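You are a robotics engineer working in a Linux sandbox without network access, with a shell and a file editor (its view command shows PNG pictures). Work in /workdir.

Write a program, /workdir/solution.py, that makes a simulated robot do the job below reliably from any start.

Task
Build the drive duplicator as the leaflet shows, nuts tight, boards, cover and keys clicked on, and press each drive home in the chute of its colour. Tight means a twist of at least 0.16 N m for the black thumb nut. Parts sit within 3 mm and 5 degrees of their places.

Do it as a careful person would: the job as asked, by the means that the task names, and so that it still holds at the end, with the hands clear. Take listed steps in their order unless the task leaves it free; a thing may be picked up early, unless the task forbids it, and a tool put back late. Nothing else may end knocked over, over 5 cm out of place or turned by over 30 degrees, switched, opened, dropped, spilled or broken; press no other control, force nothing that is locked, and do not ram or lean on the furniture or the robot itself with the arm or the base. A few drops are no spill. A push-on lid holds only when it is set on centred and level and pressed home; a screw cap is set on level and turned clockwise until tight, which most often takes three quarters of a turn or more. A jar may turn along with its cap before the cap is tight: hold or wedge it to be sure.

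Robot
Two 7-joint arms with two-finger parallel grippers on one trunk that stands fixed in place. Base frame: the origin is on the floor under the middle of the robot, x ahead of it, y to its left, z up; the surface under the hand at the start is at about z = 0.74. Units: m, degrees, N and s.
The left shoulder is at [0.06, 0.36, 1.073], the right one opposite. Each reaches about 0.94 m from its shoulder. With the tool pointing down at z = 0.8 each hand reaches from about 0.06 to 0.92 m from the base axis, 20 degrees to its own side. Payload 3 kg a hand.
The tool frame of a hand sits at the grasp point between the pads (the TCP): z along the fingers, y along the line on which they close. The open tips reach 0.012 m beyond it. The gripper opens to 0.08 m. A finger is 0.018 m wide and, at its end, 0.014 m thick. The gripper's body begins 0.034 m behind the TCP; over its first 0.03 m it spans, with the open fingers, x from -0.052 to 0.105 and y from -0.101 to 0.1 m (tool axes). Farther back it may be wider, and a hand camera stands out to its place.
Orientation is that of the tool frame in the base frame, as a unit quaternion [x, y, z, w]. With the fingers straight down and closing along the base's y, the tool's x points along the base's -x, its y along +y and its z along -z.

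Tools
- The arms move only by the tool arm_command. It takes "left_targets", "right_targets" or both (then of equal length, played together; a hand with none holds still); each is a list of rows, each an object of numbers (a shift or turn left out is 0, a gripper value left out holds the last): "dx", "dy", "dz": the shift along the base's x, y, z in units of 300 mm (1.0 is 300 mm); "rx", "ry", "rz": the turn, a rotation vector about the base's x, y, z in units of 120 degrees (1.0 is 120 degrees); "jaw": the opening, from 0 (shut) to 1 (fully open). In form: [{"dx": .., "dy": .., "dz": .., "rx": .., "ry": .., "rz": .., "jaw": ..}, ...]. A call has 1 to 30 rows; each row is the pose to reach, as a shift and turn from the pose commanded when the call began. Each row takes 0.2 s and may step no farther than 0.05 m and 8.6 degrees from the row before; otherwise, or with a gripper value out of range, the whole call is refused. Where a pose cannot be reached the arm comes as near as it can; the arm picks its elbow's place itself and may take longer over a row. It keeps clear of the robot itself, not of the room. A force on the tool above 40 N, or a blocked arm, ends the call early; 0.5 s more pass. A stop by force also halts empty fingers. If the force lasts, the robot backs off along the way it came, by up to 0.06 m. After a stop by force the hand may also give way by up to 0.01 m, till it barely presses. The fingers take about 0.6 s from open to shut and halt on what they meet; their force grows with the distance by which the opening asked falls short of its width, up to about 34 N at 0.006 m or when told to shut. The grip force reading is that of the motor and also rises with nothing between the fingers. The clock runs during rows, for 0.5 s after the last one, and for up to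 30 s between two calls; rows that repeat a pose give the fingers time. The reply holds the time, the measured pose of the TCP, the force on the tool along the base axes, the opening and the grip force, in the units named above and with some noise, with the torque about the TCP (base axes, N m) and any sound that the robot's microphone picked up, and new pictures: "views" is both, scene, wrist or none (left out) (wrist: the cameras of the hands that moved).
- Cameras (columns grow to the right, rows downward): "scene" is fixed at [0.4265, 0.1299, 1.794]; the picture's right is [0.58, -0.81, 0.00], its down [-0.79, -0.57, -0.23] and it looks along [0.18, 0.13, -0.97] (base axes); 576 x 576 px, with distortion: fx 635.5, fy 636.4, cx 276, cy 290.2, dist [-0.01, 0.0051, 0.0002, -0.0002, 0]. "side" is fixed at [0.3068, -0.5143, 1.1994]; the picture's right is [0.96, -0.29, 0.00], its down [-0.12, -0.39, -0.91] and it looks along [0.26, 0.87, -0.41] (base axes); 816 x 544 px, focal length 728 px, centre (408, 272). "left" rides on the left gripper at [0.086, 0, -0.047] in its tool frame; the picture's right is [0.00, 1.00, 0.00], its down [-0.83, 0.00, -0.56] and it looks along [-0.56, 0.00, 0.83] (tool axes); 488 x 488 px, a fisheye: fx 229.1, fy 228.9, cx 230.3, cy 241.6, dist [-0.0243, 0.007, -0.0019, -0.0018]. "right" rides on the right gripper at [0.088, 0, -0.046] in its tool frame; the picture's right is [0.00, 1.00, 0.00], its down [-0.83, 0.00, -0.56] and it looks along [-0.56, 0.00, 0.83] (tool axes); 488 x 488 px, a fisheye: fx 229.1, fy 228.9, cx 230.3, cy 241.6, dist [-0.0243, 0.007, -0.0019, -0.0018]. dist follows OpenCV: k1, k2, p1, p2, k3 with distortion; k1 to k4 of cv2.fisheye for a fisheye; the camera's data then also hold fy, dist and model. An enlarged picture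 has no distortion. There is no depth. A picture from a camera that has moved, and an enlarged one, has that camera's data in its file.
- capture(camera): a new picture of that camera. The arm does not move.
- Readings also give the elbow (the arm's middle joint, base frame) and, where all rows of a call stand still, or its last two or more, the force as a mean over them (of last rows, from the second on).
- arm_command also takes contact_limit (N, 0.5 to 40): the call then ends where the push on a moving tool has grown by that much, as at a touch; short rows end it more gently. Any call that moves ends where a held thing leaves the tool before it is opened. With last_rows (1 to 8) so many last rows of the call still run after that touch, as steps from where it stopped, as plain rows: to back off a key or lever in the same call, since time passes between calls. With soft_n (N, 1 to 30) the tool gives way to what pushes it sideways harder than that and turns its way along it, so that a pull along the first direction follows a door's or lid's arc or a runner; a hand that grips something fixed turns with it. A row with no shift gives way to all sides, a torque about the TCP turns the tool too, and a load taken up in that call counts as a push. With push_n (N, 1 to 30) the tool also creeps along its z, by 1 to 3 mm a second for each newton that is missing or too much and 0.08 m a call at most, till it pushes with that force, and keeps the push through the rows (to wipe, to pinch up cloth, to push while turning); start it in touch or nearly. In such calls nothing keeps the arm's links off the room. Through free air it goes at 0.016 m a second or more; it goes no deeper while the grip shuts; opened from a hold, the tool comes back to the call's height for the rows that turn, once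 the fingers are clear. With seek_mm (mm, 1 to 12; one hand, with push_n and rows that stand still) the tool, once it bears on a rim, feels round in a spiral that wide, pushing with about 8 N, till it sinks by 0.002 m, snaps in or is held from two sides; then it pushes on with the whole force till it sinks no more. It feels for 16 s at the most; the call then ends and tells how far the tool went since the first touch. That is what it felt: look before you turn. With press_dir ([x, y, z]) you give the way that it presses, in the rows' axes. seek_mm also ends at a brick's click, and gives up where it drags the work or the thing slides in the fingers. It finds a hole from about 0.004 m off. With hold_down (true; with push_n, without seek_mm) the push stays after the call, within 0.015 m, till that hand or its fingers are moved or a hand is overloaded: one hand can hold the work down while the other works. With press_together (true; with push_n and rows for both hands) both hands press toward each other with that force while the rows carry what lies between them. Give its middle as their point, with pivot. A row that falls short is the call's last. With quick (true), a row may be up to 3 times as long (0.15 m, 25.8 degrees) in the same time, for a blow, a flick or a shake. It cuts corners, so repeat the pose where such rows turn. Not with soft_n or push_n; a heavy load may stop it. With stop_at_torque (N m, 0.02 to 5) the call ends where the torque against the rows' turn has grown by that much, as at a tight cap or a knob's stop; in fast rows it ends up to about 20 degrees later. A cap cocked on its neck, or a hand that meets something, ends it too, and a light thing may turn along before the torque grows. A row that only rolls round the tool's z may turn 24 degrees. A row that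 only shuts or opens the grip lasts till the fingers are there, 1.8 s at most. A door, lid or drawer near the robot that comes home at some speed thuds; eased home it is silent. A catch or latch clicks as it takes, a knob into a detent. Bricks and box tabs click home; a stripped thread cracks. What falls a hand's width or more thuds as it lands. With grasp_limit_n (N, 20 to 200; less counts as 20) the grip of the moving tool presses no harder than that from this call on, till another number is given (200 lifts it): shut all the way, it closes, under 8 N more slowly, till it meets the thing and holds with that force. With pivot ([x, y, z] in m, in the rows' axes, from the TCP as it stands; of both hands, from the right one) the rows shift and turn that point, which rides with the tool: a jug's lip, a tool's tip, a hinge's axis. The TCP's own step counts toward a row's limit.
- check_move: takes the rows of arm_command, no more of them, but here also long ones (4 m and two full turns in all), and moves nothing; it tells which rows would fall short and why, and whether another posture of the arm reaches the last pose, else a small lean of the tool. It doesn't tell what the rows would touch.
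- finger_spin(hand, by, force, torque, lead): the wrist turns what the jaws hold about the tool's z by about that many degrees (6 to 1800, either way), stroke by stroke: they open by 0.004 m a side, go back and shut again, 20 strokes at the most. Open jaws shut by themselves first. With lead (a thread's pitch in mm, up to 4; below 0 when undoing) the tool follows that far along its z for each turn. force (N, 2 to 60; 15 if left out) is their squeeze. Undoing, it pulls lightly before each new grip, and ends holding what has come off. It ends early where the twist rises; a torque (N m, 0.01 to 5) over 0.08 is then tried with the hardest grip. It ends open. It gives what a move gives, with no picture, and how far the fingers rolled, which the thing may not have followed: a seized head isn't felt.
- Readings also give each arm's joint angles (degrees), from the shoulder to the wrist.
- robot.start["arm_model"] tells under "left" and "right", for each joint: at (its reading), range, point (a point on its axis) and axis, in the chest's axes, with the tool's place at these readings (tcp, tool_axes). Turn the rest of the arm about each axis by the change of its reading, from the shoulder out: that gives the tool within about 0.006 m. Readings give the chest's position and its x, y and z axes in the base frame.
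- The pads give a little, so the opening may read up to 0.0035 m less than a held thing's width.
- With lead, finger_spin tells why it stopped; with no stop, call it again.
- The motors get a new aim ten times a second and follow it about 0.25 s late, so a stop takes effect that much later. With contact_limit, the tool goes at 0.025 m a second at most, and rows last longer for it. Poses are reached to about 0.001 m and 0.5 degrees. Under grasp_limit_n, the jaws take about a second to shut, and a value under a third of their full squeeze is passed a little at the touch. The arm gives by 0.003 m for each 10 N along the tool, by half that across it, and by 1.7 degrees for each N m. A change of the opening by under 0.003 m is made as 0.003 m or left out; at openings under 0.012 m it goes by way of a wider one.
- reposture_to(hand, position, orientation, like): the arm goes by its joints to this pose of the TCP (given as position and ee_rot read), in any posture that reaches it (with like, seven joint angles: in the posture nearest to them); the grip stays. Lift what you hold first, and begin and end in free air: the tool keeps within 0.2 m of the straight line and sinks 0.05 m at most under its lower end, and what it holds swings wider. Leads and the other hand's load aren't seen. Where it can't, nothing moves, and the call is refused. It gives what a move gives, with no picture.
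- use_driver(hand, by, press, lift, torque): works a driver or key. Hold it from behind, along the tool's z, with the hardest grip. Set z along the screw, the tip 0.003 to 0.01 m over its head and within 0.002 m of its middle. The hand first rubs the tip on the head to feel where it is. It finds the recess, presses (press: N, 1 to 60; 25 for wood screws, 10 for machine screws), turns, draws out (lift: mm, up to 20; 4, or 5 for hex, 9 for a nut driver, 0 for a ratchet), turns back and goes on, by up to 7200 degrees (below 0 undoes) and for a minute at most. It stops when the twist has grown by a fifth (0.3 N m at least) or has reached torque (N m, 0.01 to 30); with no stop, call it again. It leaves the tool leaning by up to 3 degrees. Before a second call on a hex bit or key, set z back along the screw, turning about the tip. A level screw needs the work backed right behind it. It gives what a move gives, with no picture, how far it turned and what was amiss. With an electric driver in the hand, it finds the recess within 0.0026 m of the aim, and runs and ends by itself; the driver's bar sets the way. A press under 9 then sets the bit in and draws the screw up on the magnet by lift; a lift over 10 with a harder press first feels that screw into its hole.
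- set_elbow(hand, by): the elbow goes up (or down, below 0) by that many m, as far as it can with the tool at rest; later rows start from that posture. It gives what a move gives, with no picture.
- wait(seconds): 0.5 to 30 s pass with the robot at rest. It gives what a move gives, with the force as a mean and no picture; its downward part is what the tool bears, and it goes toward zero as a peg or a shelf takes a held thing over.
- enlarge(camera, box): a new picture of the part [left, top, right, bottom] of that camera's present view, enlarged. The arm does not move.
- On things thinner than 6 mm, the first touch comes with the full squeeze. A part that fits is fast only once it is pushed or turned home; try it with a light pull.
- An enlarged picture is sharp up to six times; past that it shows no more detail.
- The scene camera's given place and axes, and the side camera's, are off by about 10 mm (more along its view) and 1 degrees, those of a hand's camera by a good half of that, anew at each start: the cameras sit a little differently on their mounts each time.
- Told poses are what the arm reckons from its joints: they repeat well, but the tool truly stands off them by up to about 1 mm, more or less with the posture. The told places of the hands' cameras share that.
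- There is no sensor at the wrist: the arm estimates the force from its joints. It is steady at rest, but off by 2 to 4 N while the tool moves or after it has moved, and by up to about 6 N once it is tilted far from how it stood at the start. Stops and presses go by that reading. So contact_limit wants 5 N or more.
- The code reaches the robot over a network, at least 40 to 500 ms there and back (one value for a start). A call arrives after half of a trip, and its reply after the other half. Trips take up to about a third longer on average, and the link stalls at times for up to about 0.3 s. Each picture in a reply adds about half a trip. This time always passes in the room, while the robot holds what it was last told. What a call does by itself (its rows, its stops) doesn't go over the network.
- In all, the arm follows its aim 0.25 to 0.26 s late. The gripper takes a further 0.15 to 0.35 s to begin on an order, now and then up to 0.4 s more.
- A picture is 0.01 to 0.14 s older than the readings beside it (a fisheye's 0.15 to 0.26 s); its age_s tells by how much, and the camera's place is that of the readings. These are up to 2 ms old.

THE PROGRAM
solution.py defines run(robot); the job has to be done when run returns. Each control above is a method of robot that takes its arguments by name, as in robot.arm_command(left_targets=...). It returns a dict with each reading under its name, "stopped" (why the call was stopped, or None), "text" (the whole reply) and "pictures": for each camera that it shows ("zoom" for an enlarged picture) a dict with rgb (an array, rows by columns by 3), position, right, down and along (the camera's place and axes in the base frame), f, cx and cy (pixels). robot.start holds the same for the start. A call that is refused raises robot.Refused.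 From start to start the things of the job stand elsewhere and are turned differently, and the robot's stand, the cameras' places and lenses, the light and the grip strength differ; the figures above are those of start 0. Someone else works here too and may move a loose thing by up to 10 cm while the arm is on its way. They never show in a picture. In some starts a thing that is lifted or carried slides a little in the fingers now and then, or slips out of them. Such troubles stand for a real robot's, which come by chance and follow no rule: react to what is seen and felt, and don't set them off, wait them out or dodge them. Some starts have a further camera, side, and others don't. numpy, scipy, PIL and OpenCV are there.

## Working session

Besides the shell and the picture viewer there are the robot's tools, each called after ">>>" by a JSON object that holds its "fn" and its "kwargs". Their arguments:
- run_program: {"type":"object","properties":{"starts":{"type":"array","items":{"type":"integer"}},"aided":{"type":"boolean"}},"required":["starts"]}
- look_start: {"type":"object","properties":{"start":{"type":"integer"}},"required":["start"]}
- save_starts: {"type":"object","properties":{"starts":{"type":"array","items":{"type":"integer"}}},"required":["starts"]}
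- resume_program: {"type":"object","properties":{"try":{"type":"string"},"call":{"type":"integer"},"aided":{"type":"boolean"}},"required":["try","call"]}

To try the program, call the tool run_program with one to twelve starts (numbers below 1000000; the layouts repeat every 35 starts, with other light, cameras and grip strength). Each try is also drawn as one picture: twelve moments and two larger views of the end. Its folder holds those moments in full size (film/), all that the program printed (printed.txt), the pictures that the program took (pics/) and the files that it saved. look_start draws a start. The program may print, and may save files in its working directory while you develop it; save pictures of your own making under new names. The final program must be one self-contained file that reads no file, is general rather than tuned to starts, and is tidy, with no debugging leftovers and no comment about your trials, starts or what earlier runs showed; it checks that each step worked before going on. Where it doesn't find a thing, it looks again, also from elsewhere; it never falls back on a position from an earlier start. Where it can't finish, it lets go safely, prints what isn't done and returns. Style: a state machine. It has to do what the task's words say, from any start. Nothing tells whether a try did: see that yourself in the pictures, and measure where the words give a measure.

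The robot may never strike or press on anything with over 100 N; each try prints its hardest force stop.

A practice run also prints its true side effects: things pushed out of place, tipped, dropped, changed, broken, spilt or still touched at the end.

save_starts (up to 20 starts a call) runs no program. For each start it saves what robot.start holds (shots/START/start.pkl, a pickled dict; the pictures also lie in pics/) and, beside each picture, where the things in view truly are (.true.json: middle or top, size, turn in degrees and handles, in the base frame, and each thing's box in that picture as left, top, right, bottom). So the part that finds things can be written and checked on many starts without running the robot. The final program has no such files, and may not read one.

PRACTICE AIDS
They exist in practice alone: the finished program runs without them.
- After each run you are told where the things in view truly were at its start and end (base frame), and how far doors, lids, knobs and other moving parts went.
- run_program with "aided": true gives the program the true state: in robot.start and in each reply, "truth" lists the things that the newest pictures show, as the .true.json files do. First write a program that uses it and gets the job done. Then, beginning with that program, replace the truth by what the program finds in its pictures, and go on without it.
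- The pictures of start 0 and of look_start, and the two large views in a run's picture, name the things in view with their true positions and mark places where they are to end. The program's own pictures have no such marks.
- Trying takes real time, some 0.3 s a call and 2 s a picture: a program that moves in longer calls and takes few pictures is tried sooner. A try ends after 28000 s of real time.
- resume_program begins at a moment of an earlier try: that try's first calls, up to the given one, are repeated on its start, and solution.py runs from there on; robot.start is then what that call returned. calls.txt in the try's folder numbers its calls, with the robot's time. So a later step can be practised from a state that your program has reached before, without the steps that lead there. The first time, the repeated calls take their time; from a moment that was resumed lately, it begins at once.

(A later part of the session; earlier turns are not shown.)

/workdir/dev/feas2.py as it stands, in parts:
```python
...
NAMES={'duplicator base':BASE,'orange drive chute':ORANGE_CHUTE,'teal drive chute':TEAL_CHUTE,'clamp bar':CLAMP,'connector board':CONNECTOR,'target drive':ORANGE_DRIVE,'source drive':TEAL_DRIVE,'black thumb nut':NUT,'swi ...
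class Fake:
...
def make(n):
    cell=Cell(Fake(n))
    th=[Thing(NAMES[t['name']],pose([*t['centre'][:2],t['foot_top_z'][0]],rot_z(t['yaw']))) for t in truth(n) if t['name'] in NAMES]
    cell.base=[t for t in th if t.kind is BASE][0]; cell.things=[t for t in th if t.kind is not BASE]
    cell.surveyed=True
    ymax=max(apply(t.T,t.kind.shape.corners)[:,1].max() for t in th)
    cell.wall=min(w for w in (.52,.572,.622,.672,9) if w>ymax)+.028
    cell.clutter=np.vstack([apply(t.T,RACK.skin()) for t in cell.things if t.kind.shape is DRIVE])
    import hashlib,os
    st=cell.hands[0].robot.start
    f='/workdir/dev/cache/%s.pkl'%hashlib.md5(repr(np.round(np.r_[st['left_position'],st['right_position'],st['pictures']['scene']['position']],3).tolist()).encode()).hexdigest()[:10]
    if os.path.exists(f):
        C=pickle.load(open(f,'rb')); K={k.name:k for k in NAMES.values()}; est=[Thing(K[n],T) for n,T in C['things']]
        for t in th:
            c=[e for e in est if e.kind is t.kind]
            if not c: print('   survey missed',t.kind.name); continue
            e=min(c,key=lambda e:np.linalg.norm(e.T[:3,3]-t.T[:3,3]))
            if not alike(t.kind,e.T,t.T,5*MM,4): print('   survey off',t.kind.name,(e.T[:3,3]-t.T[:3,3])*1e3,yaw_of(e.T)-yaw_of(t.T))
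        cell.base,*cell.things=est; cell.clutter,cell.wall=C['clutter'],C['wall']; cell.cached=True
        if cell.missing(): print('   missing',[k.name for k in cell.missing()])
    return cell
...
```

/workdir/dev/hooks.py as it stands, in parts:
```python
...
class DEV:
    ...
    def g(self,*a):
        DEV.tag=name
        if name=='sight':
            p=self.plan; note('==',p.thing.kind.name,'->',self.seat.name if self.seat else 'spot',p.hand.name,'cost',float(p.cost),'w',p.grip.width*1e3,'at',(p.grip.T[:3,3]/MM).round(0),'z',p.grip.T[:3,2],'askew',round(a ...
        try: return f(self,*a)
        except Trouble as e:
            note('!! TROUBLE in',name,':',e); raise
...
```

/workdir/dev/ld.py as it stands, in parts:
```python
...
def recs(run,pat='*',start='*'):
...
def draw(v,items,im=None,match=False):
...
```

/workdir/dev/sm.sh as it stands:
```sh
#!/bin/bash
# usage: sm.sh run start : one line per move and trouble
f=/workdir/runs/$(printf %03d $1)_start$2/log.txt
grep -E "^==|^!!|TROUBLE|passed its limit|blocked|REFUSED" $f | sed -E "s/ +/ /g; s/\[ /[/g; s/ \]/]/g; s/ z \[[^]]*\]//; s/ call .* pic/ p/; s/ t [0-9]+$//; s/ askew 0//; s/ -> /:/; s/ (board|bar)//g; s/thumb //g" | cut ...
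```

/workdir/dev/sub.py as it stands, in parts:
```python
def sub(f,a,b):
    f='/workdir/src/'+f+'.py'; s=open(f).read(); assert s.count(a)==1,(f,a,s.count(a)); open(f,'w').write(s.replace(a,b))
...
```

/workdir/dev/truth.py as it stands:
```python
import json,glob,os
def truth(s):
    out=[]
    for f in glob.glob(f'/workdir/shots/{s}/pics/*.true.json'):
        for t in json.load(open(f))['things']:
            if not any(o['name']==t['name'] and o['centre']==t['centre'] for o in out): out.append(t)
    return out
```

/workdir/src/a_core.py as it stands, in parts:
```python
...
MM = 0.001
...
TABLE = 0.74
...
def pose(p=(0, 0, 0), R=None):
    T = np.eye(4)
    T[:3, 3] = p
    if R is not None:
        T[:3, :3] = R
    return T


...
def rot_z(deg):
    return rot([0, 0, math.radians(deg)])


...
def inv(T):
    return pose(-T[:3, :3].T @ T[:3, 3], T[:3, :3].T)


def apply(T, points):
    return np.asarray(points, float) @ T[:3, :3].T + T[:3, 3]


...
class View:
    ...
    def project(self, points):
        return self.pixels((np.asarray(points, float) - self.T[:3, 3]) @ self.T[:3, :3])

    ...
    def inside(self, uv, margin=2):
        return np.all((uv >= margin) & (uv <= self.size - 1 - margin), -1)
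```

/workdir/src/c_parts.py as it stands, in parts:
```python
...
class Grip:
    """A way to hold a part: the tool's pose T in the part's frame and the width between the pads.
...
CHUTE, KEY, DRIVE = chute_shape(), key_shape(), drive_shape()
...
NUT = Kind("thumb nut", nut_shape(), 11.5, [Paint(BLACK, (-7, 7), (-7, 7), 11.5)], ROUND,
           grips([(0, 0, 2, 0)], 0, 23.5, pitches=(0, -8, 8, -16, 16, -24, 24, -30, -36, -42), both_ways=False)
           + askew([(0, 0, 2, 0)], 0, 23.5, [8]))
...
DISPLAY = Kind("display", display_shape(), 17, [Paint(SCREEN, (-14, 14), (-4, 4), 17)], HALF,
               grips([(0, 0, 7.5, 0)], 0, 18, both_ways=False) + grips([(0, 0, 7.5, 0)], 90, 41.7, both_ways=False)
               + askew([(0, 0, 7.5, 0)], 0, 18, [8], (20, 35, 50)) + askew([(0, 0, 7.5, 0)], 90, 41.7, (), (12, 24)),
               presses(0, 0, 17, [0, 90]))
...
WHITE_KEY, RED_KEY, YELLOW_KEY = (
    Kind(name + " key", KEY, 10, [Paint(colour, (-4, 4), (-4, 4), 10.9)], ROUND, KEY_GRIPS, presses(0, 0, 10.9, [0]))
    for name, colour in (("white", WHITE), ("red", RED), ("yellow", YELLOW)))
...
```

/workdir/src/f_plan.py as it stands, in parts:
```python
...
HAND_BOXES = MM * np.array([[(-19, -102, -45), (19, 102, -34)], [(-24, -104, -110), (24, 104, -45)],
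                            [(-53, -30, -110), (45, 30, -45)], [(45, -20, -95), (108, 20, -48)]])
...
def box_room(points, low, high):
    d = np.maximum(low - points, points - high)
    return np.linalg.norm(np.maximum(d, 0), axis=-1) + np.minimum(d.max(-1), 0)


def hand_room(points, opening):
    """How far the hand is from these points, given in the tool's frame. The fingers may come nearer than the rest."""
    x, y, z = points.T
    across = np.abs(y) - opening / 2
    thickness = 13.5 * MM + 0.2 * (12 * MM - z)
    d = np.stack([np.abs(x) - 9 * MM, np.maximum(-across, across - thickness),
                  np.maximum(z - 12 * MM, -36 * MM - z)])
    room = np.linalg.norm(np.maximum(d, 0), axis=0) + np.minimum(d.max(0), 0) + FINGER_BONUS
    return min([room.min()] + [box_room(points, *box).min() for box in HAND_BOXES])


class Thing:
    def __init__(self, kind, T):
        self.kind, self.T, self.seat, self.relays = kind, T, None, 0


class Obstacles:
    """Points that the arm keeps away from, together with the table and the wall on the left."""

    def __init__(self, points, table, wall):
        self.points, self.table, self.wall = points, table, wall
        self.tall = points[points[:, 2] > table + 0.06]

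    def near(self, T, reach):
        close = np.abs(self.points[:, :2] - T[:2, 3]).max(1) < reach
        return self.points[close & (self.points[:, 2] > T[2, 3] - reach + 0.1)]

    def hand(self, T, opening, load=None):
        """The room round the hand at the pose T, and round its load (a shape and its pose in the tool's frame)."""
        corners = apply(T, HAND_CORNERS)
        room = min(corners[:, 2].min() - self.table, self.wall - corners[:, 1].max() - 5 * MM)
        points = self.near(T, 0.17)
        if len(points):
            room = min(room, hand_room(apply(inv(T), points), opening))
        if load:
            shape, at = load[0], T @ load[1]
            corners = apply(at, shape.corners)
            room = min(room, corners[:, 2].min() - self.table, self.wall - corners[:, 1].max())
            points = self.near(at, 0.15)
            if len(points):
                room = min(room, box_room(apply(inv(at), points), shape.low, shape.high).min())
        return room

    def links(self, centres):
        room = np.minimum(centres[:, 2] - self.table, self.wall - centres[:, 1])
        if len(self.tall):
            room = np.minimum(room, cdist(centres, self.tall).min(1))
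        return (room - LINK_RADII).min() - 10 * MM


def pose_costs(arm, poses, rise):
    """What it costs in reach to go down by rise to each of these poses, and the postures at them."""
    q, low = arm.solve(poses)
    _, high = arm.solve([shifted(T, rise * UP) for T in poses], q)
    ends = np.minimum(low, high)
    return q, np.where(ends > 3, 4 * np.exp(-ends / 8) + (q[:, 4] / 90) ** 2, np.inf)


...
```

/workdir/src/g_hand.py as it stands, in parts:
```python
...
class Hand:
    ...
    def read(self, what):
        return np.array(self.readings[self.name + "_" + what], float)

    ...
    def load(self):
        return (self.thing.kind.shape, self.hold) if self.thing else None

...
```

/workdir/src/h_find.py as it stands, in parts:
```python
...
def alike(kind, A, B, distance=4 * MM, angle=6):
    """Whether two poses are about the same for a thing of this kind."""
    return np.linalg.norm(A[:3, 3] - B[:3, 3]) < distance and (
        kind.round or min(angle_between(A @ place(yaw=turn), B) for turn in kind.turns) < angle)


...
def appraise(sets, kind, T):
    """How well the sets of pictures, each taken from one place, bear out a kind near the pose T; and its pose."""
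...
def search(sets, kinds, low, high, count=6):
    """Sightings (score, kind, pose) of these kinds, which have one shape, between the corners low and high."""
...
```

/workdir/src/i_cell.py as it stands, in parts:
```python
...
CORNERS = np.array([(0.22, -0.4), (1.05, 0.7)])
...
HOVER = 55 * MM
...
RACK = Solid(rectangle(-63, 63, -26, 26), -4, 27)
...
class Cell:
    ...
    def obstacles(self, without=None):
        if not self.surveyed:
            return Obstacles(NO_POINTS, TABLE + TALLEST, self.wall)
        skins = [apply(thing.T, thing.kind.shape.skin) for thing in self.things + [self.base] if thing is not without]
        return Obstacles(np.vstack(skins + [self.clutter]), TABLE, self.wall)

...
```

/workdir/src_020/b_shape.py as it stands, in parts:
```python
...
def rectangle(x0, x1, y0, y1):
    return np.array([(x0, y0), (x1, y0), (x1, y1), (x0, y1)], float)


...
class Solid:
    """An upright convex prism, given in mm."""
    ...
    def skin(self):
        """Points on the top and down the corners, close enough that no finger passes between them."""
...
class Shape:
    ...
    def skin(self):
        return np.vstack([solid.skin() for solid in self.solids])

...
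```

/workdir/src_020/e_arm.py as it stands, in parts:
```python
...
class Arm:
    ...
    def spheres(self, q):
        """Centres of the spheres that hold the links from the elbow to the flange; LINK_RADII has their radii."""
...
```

View /workdir/v/a.png

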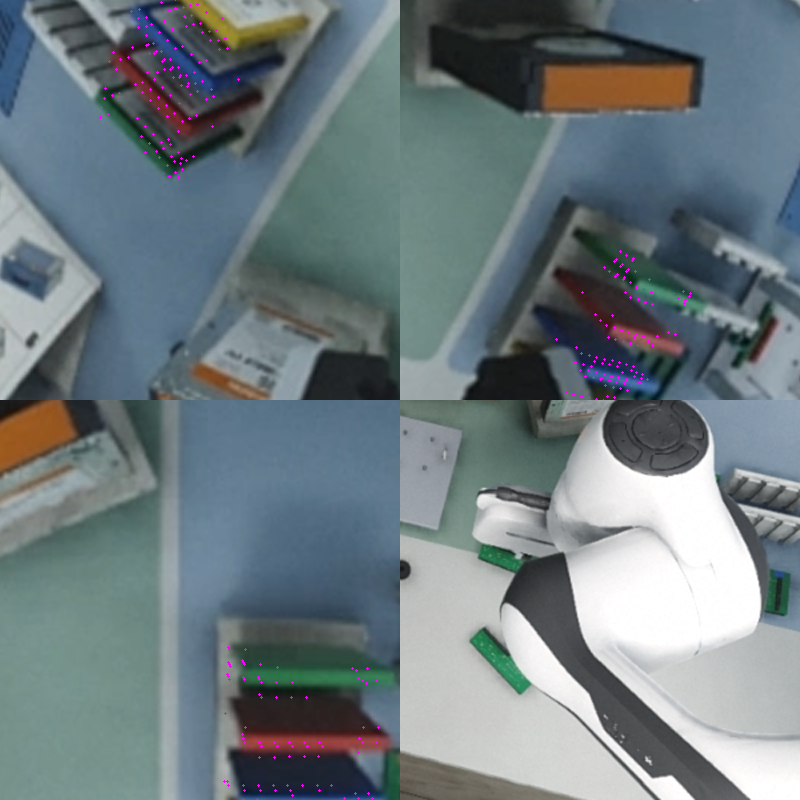

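```bash
cd /workdir && cat > dev/t43.py <<'E'
exec(open('/workdir/dev/feas2.py').read().split("if __name__")[0])
R2=Solid(rectangle(-60.5,60.5,-23,23),0,30)
for n in map(int,sys.argv[1:]):
    cell=make(n)
    nut=max([t for t in cell.things if t.kind is NUT],key=lambda t:t.T[0,3])
    old=np.vstack([apply(t.T,RACK.skin()) for t in cell.things if t.kind.shape is DRIVE])
    keep=cell.clutter[:-len(old)]
    tr=[pose([*t['centre'][:2],TABLE],rot_z(t['yaw'])) for t in truth(n) if t['name'] in('source drive','target drive')]
    cell.clutter=np.vstack([keep]+[apply(T,R2.skin()) for T in tr])
    cell.things=[t for t in cell.things if t.kind.shape is not DRIVE]
    o=cell.obstacles(nut); arm=cell.hands[1].arm; out=[]
    opts=[(yaw,p,r) for yaw in range(-230,-130,5) for p in (-24,-27,-30,-33,-36,-39,-42,-48) for r in (-16,-12,-8,-4,0,4,8,12,16)]
    opts+=[(yaw+180,p,r) for yaw,p,r in opts]
    G=[Grip(0,0,2,0,p,23.5,0,r,0) for yaw,p,r in opts]
    poses=np.array([pose(nut.T[:3,3],rot_z(yaw))@g.first for (yaw,p,r),g in zip(opts,G)])
    q,c=pose_costs(arm,poses,HOVER)
    for k in np.flatnonzero(c<np.inf):
        cs,X=arm.spheres(q[k]); l=o.links(cs[0])+0.01; h=o.hand(X[0],G[k].opening)
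        out.append((min(l,h),l,h,opts[k],X[0][:3,2].round(2),c[k]))
    out.sort(key=lambda r:-r[0])
    for r in out[:12]: print(n,'%.1f l%.1f h%.1f'%tuple(x*1e3 for x in r[:3]),r[3],r[4],'%.1f'%r[5])
E
OMP_NUM_THREADS=1 python3 dev/t43.py 17 27 0 20; sed -n 1,80p src/a_core.py
```

```text
   survey off red key [ 162.378 -227.697   -0.092] -12.000197856493584
17 10.7 l10.7 h15.4 (-190, -27, 16) [ 0.48  0.2  -0.86] 2.4
17 9.5 l9.8 h9.5 (-175, -30, 12) [ 0.47  0.25 -0.85] 2.3
17 8.3 l8.3 h14.1 (-195, -27, 16) [ 0.49  0.15 -0.86] 2.0
17 7.8 l7.8 h10.9 (-180, -30, 16) [ 0.48  0.28 -0.83] 1.4
17 7.7 l7.7 h11.5 (-205, -27, 16) [ 0.51  0.07 -0.86] 2.7
17 7.3 l7.3 h12.9 (-200, -27, 16) [ 0.5   0.11 -0.86] 2.1
17 5.6 l5.6 h14.0 (-180, -30, 12) [ 0.49  0.21 -0.85] 1.6
17 5.0 l5.0 h9.6 (-180, -30, 8) [ 0.5   0.14 -0.86] 2.3
17 4.3 l14.2 h4.3 (-175, -30, 16) [ 0.45  0.32 -0.83] 2.4
17 4.3 l4.3 h5.8 (-185, -30, 8) [ 0.51  0.1  -0.86] 2.5
17 3.9 l3.9 h5.3 (-170, -33, 12) [ 0.49  0.3  -0.82] 1.2
17 3.6 l3.6 h6.0 (-200, -30, 12) [ 0.53  0.03 -0.85] 2.0
27 12.9 l45.1 h12.9 (-165, -30, 16) [ 0.39  0.39 -0.83] 1.8
27 10.2 l42.5 h10.2 (-165, -30, 12) [ 0.42  0.33 -0.85] 1.4
27 10.2 l40.9 h10.2 (-170, -30, 16) [ 0.43  0.35 -0.83] 1.0
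27 10.0 l37.4 h10.0 (-165, -33, 16) [ 0.43  0.4  -0.81] 2.4
27 9.3 l37.9 h9.3 (-160, -33, 12) [ 0.43  0.38 -0.82] 2.6
27 8.9 l39.4 h8.9 (-170, -30, 12) [ 0.45  0.29 -0.85] 1.0
27 8.8 l43.2 h8.8 (-160, -30, 8) [ 0.42  0.3  -0.86] 1.8
27 8.5 l46.9 h8.5 (-175, -27, 12) [ 0.42  0.25 -0.87] 2.3
27 8.2 l33.0 h8.2 (-170, -33, 16) [ 0.47  0.36 -0.81] 0.9
27 8.1 l37.1 h8.1 (-175, -30, 12) [ 0.47  0.25 -0.85] 0.8
27 7.7 l37.3 h7.7 (-175, -30, 16) [ 0.45  0.32 -0.83] 0.7
27 7.3 l46.3 h7.3 (-175, -27, 16) [ 0.41  0.31 -0.86] 1.8
0 -0.3 l13.0 h-0.3 (-165, -36, 16) [ 0.47  0.41 -0.78] 2.3
0 -0.9 l12.0 h-0.9 (-170, -36, 16) [ 0.51  0.37 -0.78] 1.8
0 -1.9 l12.1 h-1.9 (-160, -39, 16) [ 0.47  0.47 -0.75] 1.6
0 -2.2 l11.3 h-2.2 (-175, -36, 16) [ 0.54  0.32 -0.78] 1.7
0 -3.2 l12.1 h-3.2 (-180, -36, 16) [ 0.57  0.28 -0.78] 1.9
0 -3.4 l10.4 h-3.4 (-165, -39, 16) [ 0.51  0.42 -0.75] 1.2
0 -3.4 l10.9 h-3.4 (-155, -39, 12) [ 0.47  0.45 -0.76] 2.0
0 -3.8 l7.5 h-3.8 (-170, -39, 16) [ 0.55  0.38 -0.75] 1.0
0 -4.1 l9.6 h-4.1 (-160, -39, 12) [ 0.51  0.41 -0.76] 1.5
0 -4.1 l6.4 h-4.1 (-135, -39, -8) [ 0.54  0.34 -0.77] 1.6
0 -4.5 l15.4 h-4.5 (-185, -36, 16) [ 0.59  0.23 -0.78] 2.7
0 -4.6 l7.6 h-4.6 (-165, -39, 12) [ 0.54  0.36 -0.76] 1.3
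   survey off display [  18.966 -469.223    0.19 ] 120.21785413392725
20 14.8 l34.9 h14.8 (-170, -30, 8) [ 0.46  0.22 -0.86] 1.6
20 13.4 l23.7 h13.4 (-170, -33, 8) [ 0.51  0.23 -0.83] 0.7
20 13.4 l35.3 h13.4 (-165, -30, 4) [ 0.46  0.2  -0.86] 2.3
20 13.1 l30.4 h13.1 (-180, -30, 16) [ 0.48  0.28 -0.83] 0.8
20 13.0 l36.9 h13.0 (-170, -30, 12) [ 0.45  0.29 -0.85] 1.6
20 12.9 l26.2 h12.9 (-170, -33, 12) [ 0.49  0.3  -0.82] 0.7
20 12.8 l33.2 h12.8 (-175, -30, 12) [ 0.47  0.25 -0.85] 1.1
20 12.5 l37.8 h12.5 (-165, -30, 8) [ 0.44  0.26 -0.86] 2.4
20 12.3 l26.9 h12.3 (-165, -33, 8) [ 0.48  0.27 -0.83] 0.8
20 12.2 l22.3 h12.2 (-175, -33, 12) [ 0.51  0.25 -0.82] 0.6
20 11.7 l24.6 h11.7 (-175, -33, 16) [ 0.5   0.32 -0.81] 0.6
20 11.1 l19.9 h11.1 (-180, -33, 16) [ 0.52  0.28 -0.81] 0.5
import contextlib
import copy
import functools
import math
import re

import cv2
import numpy as np
from scipy.optimize import least_squares
from scipy.spatial import cKDTree
from scipy.spatial.distance import cdist
from scipy.spatial.transform import Rotation

cv2.setNumThreads(1)

MM = 0.001
HANDS = ("left", "right")
UP = np.array([0.0, 0.0, 1.0])
TABLE = 0.74
NO_POINTS = np.zeros((0, 3))
OPEN = 80 * MM
TONES = np.array([[0.3, 0.5, 0.2], [0.6, -0.6, 0], [0.25, 0.25, -0.5]], np.float32)
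PLATE_TONES = np.array([5.18, -0.03, -0.03])


# ---------------------------------------------------------------- poses

def pose(p=(0, 0, 0), R=None):
    T = np.eye(4)
    T[:3, 3] = p
    if R is not None:
        T[:3, :3] = R
    return T


def place(x=0.0, y=0.0, z=0.0, yaw=0.0):
    """An upright pose, given in mm and degrees."""
    return pose(np.array([x, y, z]) * MM, rot_z(yaw))


def rot(v):
    return cv2.Rodrigues(np.asarray(v, float))[0]


def rot_x(deg):
    return rot([math.radians(deg), 0, 0])


def rot_y(deg):
    return rot([0, math.radians(deg), 0])


def rot_z(deg):
    return rot([0, 0, math.radians(deg)])


def rotvec(R):
    return Rotation.from_matrix(R[:3, :3]).as_rotvec()


def inv(T):
    return pose(-T[:3, :3].T @ T[:3, 3], T[:3, :3].T)


def apply(T, points):
    return np.asarray(points, float) @ T[:3, :3].T + T[:3, 3]


def shifted(T, d):
    return pose(T[:3, 3] + d, T[:3, :3])


def yaw_of(T):
    return math.degrees(math.atan2(T[1, 0] - T[0, 1], T[0, 0] + T[1, 1]))


def wrap(deg):
    return (deg + 180) % 360 - 180
```

```bash
cd /workdir && dev/sm.sh 21 0 | head -24; grep -n -A12 "== thumb nut -> spot" runs/021_start0/log.txt | cut -c1-200 | head -40; python3 - <<'E'
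exec(open('/workdir/dev/truth.py').read())
import numpy as np
for n in range(35):
    T=truth(n); far=[(t['name'],t['centre'][:2],round(min(np.hypot(t['centre'][0]-.06,t['centre'][1]-s) for s in (.36,-.36)),3)) for t in T if 'chute' not in t['name'] and min(np.hypot(t['centre'][0]-.06,t['centre'][1]-s) for s in (.36,-.36))>0.84]
    if far: print(n,far)
E
```

```text
== connector:rear connector left cost 1.25 w 26.00 at [0. 0. 14.] p 0
== connector:spot left cost 16.62 w 26.00 at [25. 0. 16.] p 16
== connector:front connector left cost 1.52 w 26.00 at [0. 0. 14.] p 19
== orange chute:orange chute left cost 0.29 w 35.00 at [0. 0. 48.] p 30
== teal chute:teal chute left cost 1.70 w 4.00 at [2. 16. 51.] p 46
== clamp:right clamp left cost 2.32 w 64.00 at [0. 0. 19.] p 64
== clamp:left clamp left cost 2.40 w 64.00 at [-2. 0. 20.] p 75
== nut:right nut left cost 0.40 w 23.50 at [0. 0. 14.] p 85
== teal drive:spot left cost 0.47 w 26.00 at [0. 0. 138.] p 96
!! TROUBLE in set_down : the teal drive has slipped out of the fingers
== teal drive:spot left cost 0.98 w 26.00 at [0. 0. 138.] p 117
!! TROUBLE in sight : the teal drive is not where it was
== nut:spot left cost 24.57 w 23.50 at [0. 0. 14.] askew 8 p 198
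== nut:left nut left cost 0.31 w 23.50 at [0. 0. 14.] p 201
== switch:spot left cost 16.73 w 32.00 at [20. 0. 16.] p 210
== switch:switch right cost 4.00 w 52.60 at [26. -2. 28.] p 213
== display:display left cost 1.30 w 18.00 at [0. 0. 20.] p 225
== cover:cover left cost 8.30 w 39.00 at [-68. 0. 16.] p 241
!! TROUBLE in carry : the left arm stopped on its way: stopped (left hand): the held thing left the tool; the 
== cover:cover left cost 7.73 w 39.00 at [-68. 0. 16.] p 262
!! TROUBLE in insert : the cover did not go into its place
== cover:cover left cost 9.76 w 39.00 at [-68. 0. 16.] p 387
!! TROUBLE in insert : the cover did not go into its place
== cover:cover left cost 10.78 w 39.00 at [-68. 0. 16.] p 421
270:== thumb nut -> spot left cost 24.57 w 23.50 at [ 0.  0. 14.] z [ 0.  0. -1.] askew 8 call 513 pic 198 t 706
271-   #514 726.1 r repo  [ 461.7 -320.  1123.3] F [0.9 0.1 1.1] w79.9 g0 
272-   #515 728.3 r repo  [ 249.6 -479.9 1179.8] F [0.6 0.  0.3] w79.9 g0 
273-   #516 730.4 l repo  [ 444.   283.2 1090. ] F [0.3 2.  2. ] w79.9 g0 
274-   #517 732.8 l repo  [637.5 186.4 960.3] F [0.3 1.4 0.9] w79.9 g0 
275-   #518 735.7 l repo  [831.7  90.2 830.1] F [-1.   1.1  0.9] w79.9 g0 
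276-   #519 736.7 l repo  [831.7  90.2 812.3] F [-0.6  0.6  0.9] w79.9 g0 
277-   #520 738.5 l arm_  [831.7  90.4 811.9] F [-1.   0.9  0.5] w36.3 g0 
278-  sight 0.89 0.73 true-est [-1.  -0.1 -0.7] y0.0 foot0.0
279-   #522 740.2 l arm_  [830.9  89.3 801.4] F [-0.6  1.5 -0.1] w36.3 g0 
280-   #523 742.9 l arm_ {'contact_limit': 7.0} [831.5  89.4 757. ] F [-0.6  1.3 -0.2] w36.3 g0 
281-   #524 744.4 l arm_  [831.4  89.1 757. ] F [-0.4  2.  -0.3] w23.0 g34 
282-   #525 745.5 l arm_  [831.4  89.6 811.5] F [-0.2  0.7 -0.2] w23.0 g34 
2 [('source drive', [0.868, -0.083], np.float64(0.854))]
7 [('switch board', [0.907, 0.479], np.float64(0.855))]
8 [('source drive', [0.867, -0.107], np.float64(0.846))]
10 [('target drive', [0.863, -0.058], np.float64(0.858)), ('source drive', [0.914, -0.069], np.float64(0.902))]
12 [('source drive', [0.87, -0.114], np.float64(0.847))]
14 [('source drive', [0.85, -0.027], np.float64(0.857))]
15 [('switch cover', [0.922, 0.412], np.float64(0.864))]
17 [('clamp bar', [0.918, 0.464], np.float64(0.864)), ('black thumb nut', [0.917, -0.148], np.float64(0.883))]
20 [('black thumb nut', [0.903, -0.106], np.float64(0.88))]
27 [('black thumb nut', [0.892, -0.076], np.float64(0.879))]
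31 [('clamp bar', [0.937, 0.402], np.float64(0.878)), ('source drive', [0.867, -0.122], np.float64(0.841))]
```

```bash
cd /workdir && sed -i 's/for r in (-16,-12,-8,-4,0,4,8,12,16)/for r in ROLLS/; s/^R2=/ROLLS=eval(sys.argv.pop(1))\nR2=/; s/out\[:12\]/out[:7]/' dev/t43.py && OMP_NUM_THREADS=1 python3 dev/t43.py "(0,)" 17 27;  OMP_NUM_THREADS=1 python3 dev/t43.py "(5,-5)" 17 27; sed -n 80,170p src/a_core.py
```

```text
   survey off red key [ 162.378 -227.697   -0.092] -12.000197856493584
17 0.5 l0.7 h0.5 (-155, -33, 0) [ 0.49  0.23 -0.84] 1.6
17 -1.9 l-1.9 h1.0 (-180, -33, 0) [ 0.54  0.   -0.84] 2.0
17 -3.0 l-3.0 h4.0 (-160, -33, 0) [ 0.51  0.19 -0.84] 1.2
17 -4.1 l-4.1 h4.4 (-175, -33, 0) [ 0.54  0.05 -0.84] 1.4
17 -4.9 l-4.9 h4.4 (-165, -33, 0) [ 0.53  0.14 -0.84] 1.1
17 -5.2 l-5.2 h4.4 (-170, -33, 0) [ 0.54  0.09 -0.84] 1.2
17 -5.4 l-2.5 h-5.4 (-190, -36, 0) [ 0.58 -0.1  -0.81] 2.4
27 3.4 l30.6 h3.4 (-155, -33, 0) [ 0.49  0.23 -0.84] 0.7
27 3.1 l40.4 h3.1 (-160, -30, 0) [ 0.47  0.17 -0.87] 1.4
27 2.8 l23.9 h2.8 (-150, -36, 0) [ 0.51  0.29 -0.81] 2.5
27 1.4 l20.8 h1.4 (-155, -36, 0) [ 0.53  0.25 -0.81] 0.7
27 1.3 l29.7 h1.3 (-160, -33, 0) [ 0.51  0.19 -0.84] 0.6
27 1.2 l41.4 h1.2 (-165, -30, 0) [ 0.48  0.13 -0.87] 1.4
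27 0.5 l40.7 h0.5 (-155, -30, 0) [ 0.45  0.21 -0.87] 1.5
   survey off red key [ 162.378 -227.697   -0.092] -12.000197856493584
17 0.7 l0.7 h2.1 (-175, -33, -5) [ 0.55 -0.04 -0.84] 2.4
17 -0.6 l-0.6 h4.5 (-165, -33, 5) [ 0.5   0.22 -0.84] 1.2
17 -1.2 l4.3 h-1.2 (-160, -33, 5) [ 0.48  0.27 -0.84] 1.8
17 -1.3 l-1.3 h-1.2 (-190, -33, 5) [ 0.55 -0.01 -0.84] 1.8
17 -2.2 l-2.2 h1.3 (-170, -33, -5) [ 0.55  0.01 -0.84] 1.4
17 -2.4 l-2.4 h-0.2 (-150, -33, -5) [ 0.51  0.2  -0.84] 1.6
17 -3.3 l-3.3 h-2.9 (-180, -36, -5) [ 0.59 -0.09 -0.81] 1.5
27 7.4 l34.6 h7.4 (-155, -33, 5) [ 0.45  0.31 -0.84] 1.7
27 6.3 l41.4 h6.3 (-160, -30, 5) [ 0.44  0.25 -0.86] 1.5
27 5.2 l26.5 h5.2 (-155, -36, 5) [ 0.49  0.33 -0.81] 2.6
27 5.1 l43.6 h5.1 (-155, -30, 5) [ 0.41  0.29 -0.86] 2.5
27 4.3 l31.8 h4.3 (-160, -33, 5) [ 0.48  0.27 -0.84] 0.7
27 4.1 l40.1 h4.1 (-165, -30, 5) [ 0.46  0.21 -0.86] 1.2
27 2.8 l39.9 h2.8 (-170, -30, 5) [ 0.48  0.17 -0.86] 1.1

def unit(v):
    return v / (np.linalg.norm(v, axis=-1, keepdims=True) + 1e-12)


def angle_between(A, B):
    return math.degrees(np.linalg.norm(rotvec(A[:3, :3].T @ B[:3, :3])))


def blend(A, B, s):
    turn = rotvec(B[:3, :3] @ A[:3, :3].T)
    return pose(A[:3, 3] + s * (B[:3, 3] - A[:3, 3]), rot(s * turn) @ A[:3, :3])


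DOWN = np.diag([-1.0, 1.0, -1.0])


def tool_down(yaw, pitch=0.0):
    """Fingers down, turned by yaw; a positive pitch swings the tips away from the camera's side."""
    return rot_z(yaw) @ rot_y(-pitch) @ DOWN


# ---------------------------------------------------------------- pictures

class View:
    """A picture with its camera. T is the camera's pose in the base frame."""

    def __init__(self, picture):
        self.rgb = np.ascontiguousarray(picture["rgb"])
        axes = np.array([picture["right"], picture["down"], picture["along"]], float).T
        u, _, vt = np.linalg.svd(axes)
        self.told = pose(picture["position"], u @ vt)
        self.T = self.told.copy()
        self.f = np.array([picture["f"], picture.get("fy", picture["f"])], float)
        self.c = np.array([picture["cx"], picture["cy"]], float)
        self.model = picture.get("model")
        self.dist = np.array(picture["dist"], float) if self.model else None
        self.size = np.array(self.rgb.shape[1::-1])
        self.screens, self.mask, self.grey = [], None, PLATE_TONES

    def pixels(self, q):
        """Pixels of points that are given in the camera's frame."""
        q = np.asarray(q, float)
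        if self.model == "fisheye":
            r = np.hypot(q[..., 0], q[..., 1]) + 1e-12
            t = np.arctan2(r, q[..., 2])
            k = self.dist
            s = t * t
            xy = q[..., :2] * (t * (1 + s * (k[0] + s * (k[1] + s * (k[2] + s * k[3])))) / r)[..., None]
        else:
            xy = q[..., :2] / np.maximum(q[..., 2:], 1e-6)
            if self.model:
                k1, k2, p1, p2, k3 = self.dist
                x, y = xy[..., 0], xy[..., 1]
                s = np.minimum(x * x + y * y, 4.0)
                g = 1 + s * (k1 + s * (k2 + s * k3))
                xy = np.stack([x * g + 2 * p1 * x * y + p2 * (s + 2 * x * x),
                               y * g + p1 * (s + 2 * y * y) + 2 * p2 * x * y], -1)
        return xy * self.f + self.c

    def project(self, points):
        return self.pixels((np.asarray(points, float) - self.T[:3, 3]) @ self.T[:3, :3])

    def rays(self, uv):
        """Directions in the base frame along which these pixels look."""
        xy = (np.asarray(uv, float) - self.c) / self.f
        if self.model == "fisheye":
            r = np.linalg.norm(xy, axis=-1, keepdims=True) + 1e-12
            t, k = r.copy(), self.dist
            for _ in range(8):
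                s = t * t
                t = r / (1 + s * (k[0] + s * (k[1] + s * (k[2] + s * k[3]))))
            q = np.concatenate([xy / r * np.sin(t), np.cos(t)], -1)
        else:
            q = np.concatenate([xy, np.ones_like(xy[..., :1])], -1)
            for _ in range(4 if self.model else 0):
                q[..., :2] += xy - (self.pixels(q) - self.c) / self.f
        return unit(q) @ self.T[:3, :3].T

    def on_plane(self, uv, z):
        d = self.rays(uv)
        return self.T[:3, 3] + d * ((z - self.T[2, 3]) / d[..., 2])[..., None]

    def inside(self, uv, margin=2):
        return np.all((uv >= margin) & (uv <= self.size - 1 - margin), -1)
```

```bash
cd /workdir && python3 - <<'E'
exec(open('/workdir/dev/sub.py').read())
sub('f_plan','''    """Points that the arm keeps away from, together with the table and the wall on the left."""

    def __init__(self, points, table, wall):
        self.points, self.table, self.wall = points, table, wall''','''    """Points that the arm keeps away from, together with the table and the wall on the left.

    With slack, the hand's body and the links may use up the margins that their models have."""

    def __init__(self, points, table, wall, slack=0.0):
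        self.points, self.table, self.wall, self.slack = points, table, wall, slack''')
sub('f_plan','def hand_room(points, opening):','def hand_room(points, opening, slack):')
sub('f_plan','[box_room(points, *box).min() for box in HAND_BOXES])','[box_room(points, *box).min() + slack for box in HAND_BOXES])')
sub('f_plan','hand_room(apply(inv(T), points), opening))','hand_room(apply(inv(T), points), opening, self.slack))')
sub('f_plan','cdist(centres, self.tall).min(1))','cdist(centres, self.tall).min(1) + 4 * self.slack)')
sub('f_plan','self.kind, self.T, self.seat, self.relays = kind, T, None, 0','self.kind, self.T, self.seat, self.relays = kind, T, None, 0')
sub('c_parts','pitches=(0, -8, 8, -16, 16, -24, 24, -30, -36, -42)','pitches=(0, -8, 8, -16, 16, 24, *range(-39, -23, 3))')
E
cat dev/sub.py; cat > dev/sv.py <<'E'
exec(open('/workdir/dev/feas2.py').read().split("if __name__")[0])
import hashlib
class St: pass
def stations_of(run,n):
    st=Fake(n).start
    C=pickle.load(open('/workdir/dev/cache/%s.pkl'%hashlib.md5(repr(np.round(np.r_[st['left_position'],st['right_position'],st['pictures']['scene']['position']],3).tolist()).encode()).hexdigest()[:10],'rb'))
    R=recs(run,'survey',n)[:72]; out=[]
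    for k in range(0,72,12):
        s=St(); fix,grey=C['hands'][R[k]['cam']=='right']
        for r in R[k:k+12]: r['v'].T=r['v'].told@fix; r['v'].grey=grey
        s.wholes=[R[k+i]['v'] for i in (0,10,11)]; s.zooms=[r['v'] for r in R[k+1:k+10]]; out.append(s)
    return out,C
def true_things(n): return [Thing(NAMES[t['name']],pose([*t['centre'][:2],t['foot_top_z'][0]],rot_z(t['yaw']))) for t in truth(n) if t['name'] in NAMES]
E
cat > dev/t44.py <<'E'
exec(open('/workdir/dev/sv.py').read())
ims=[]
for n,kinds in ((17,[WHITE_KEY,RED_KEY,YELLOW_KEY]),(20,[DISPLAY])):
    S,C=stations_of(23,n); sets=[s.zooms for s in S]; TT=true_things(n)
    found=sorted(search(sets,kinds,*CORNERS),key=lambda s:-s[0])
    for sc,k,T in found[:9]: print(n,'%.2f'%sc,k.name,T[:3,3],any(t.kind is k and alike(k,t.T,T,8*MM,10) for t in TT))
    k=kinds[len(kinds)//2]; t=[t for t in TT if t.kind is k][0]
    print('true',appraise(sets,k,t.T)[0])
    f=[T for sc,kk,T in found if kk is k and not alike(k,t.T,T,8*MM,10)][0]
    for T in (t.T,f):
      row=[]
      for views in sorted(sets,key=lambda views: np.linalg.norm(views[0].T[:3,3]-T[:3,3]))[:3]:
        vs=[v for v in views if v.inside(v.project(T[None,:3,3]),20).all()]
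        if vs:
            v=vs[0]; u=np.clip(v.project(T[None,:3,3])[0].astype(int),100,v.size-100); row.append(cv2.resize(draw(v,[(k.shape,T)])[u[1]-100:u[1]+100,u[0]-100:u[0]+100],(200,200)))
        else: row.append(np.zeros((200,200,3),np.uint8))
      ims.append(np.hstack(row))
cv2.imwrite('v/a.png',np.vstack([np.hstack(ims[:2]),np.hstack(ims[2:])]))
E
OMP_NUM_THREADS=1 python3 dev/t44.py
```

```text
def sub(f,a,b):
    f='/workdir/src/'+f+'.py'; s=open(f).read(); assert s.count(a)==1,(f,a,s.count(a)); open(f,'w').write(s.replace(a,b))
def between(f,a,b,new):
    f='/workdir/src/'+f+'.py'; s=open(f).read(); assert s.count(a)==1,(f,a,s.count(a)); i=s.index(a); j=s.index(b,i); open(f,'w').write(s[:i]+new+s[j:])
17 0.58 white key [0.797 0.497 0.74 ] True
17 0.58 white key [0.797 0.497 0.74 ] True
17 0.57 yellow key [0.612 0.471 0.74 ] False
17 0.36 red key [1.009 0.285 0.74 ] False
17 0.35 white key [ 1.012 -0.024  0.74 ] False
17 0.30 white key [0.245 0.016 0.74 ] False
17 0.29 white key [ 0.228 -0.071  0.74 ] False
17 0.28 white key [0.593 0.134 0.74 ] False
17 0.28 yellow key [1.01  0.319 0.74 ] False
true 0.34967064692265726
20 0.45 display [0.719 0.545 0.74 ] True
20 0.41 display [0.736 0.077 0.74 ] False
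20 0.38 display [0.694 0.446 0.74 ] False
20 0.36 display [0.694 0.46  0.741] False
20 0.32 display [0.672 0.446 0.74 ] False
20 0.31 display [0.677 0.463 0.74 ] False
20 0.26 display [ 0.65  -0.203  0.74 ] False
20 0.25 display [0.977 0.439 0.74 ] False
20 0.23 display [0.73  0.201 0.74 ] False
true 0.45455683017578985
```

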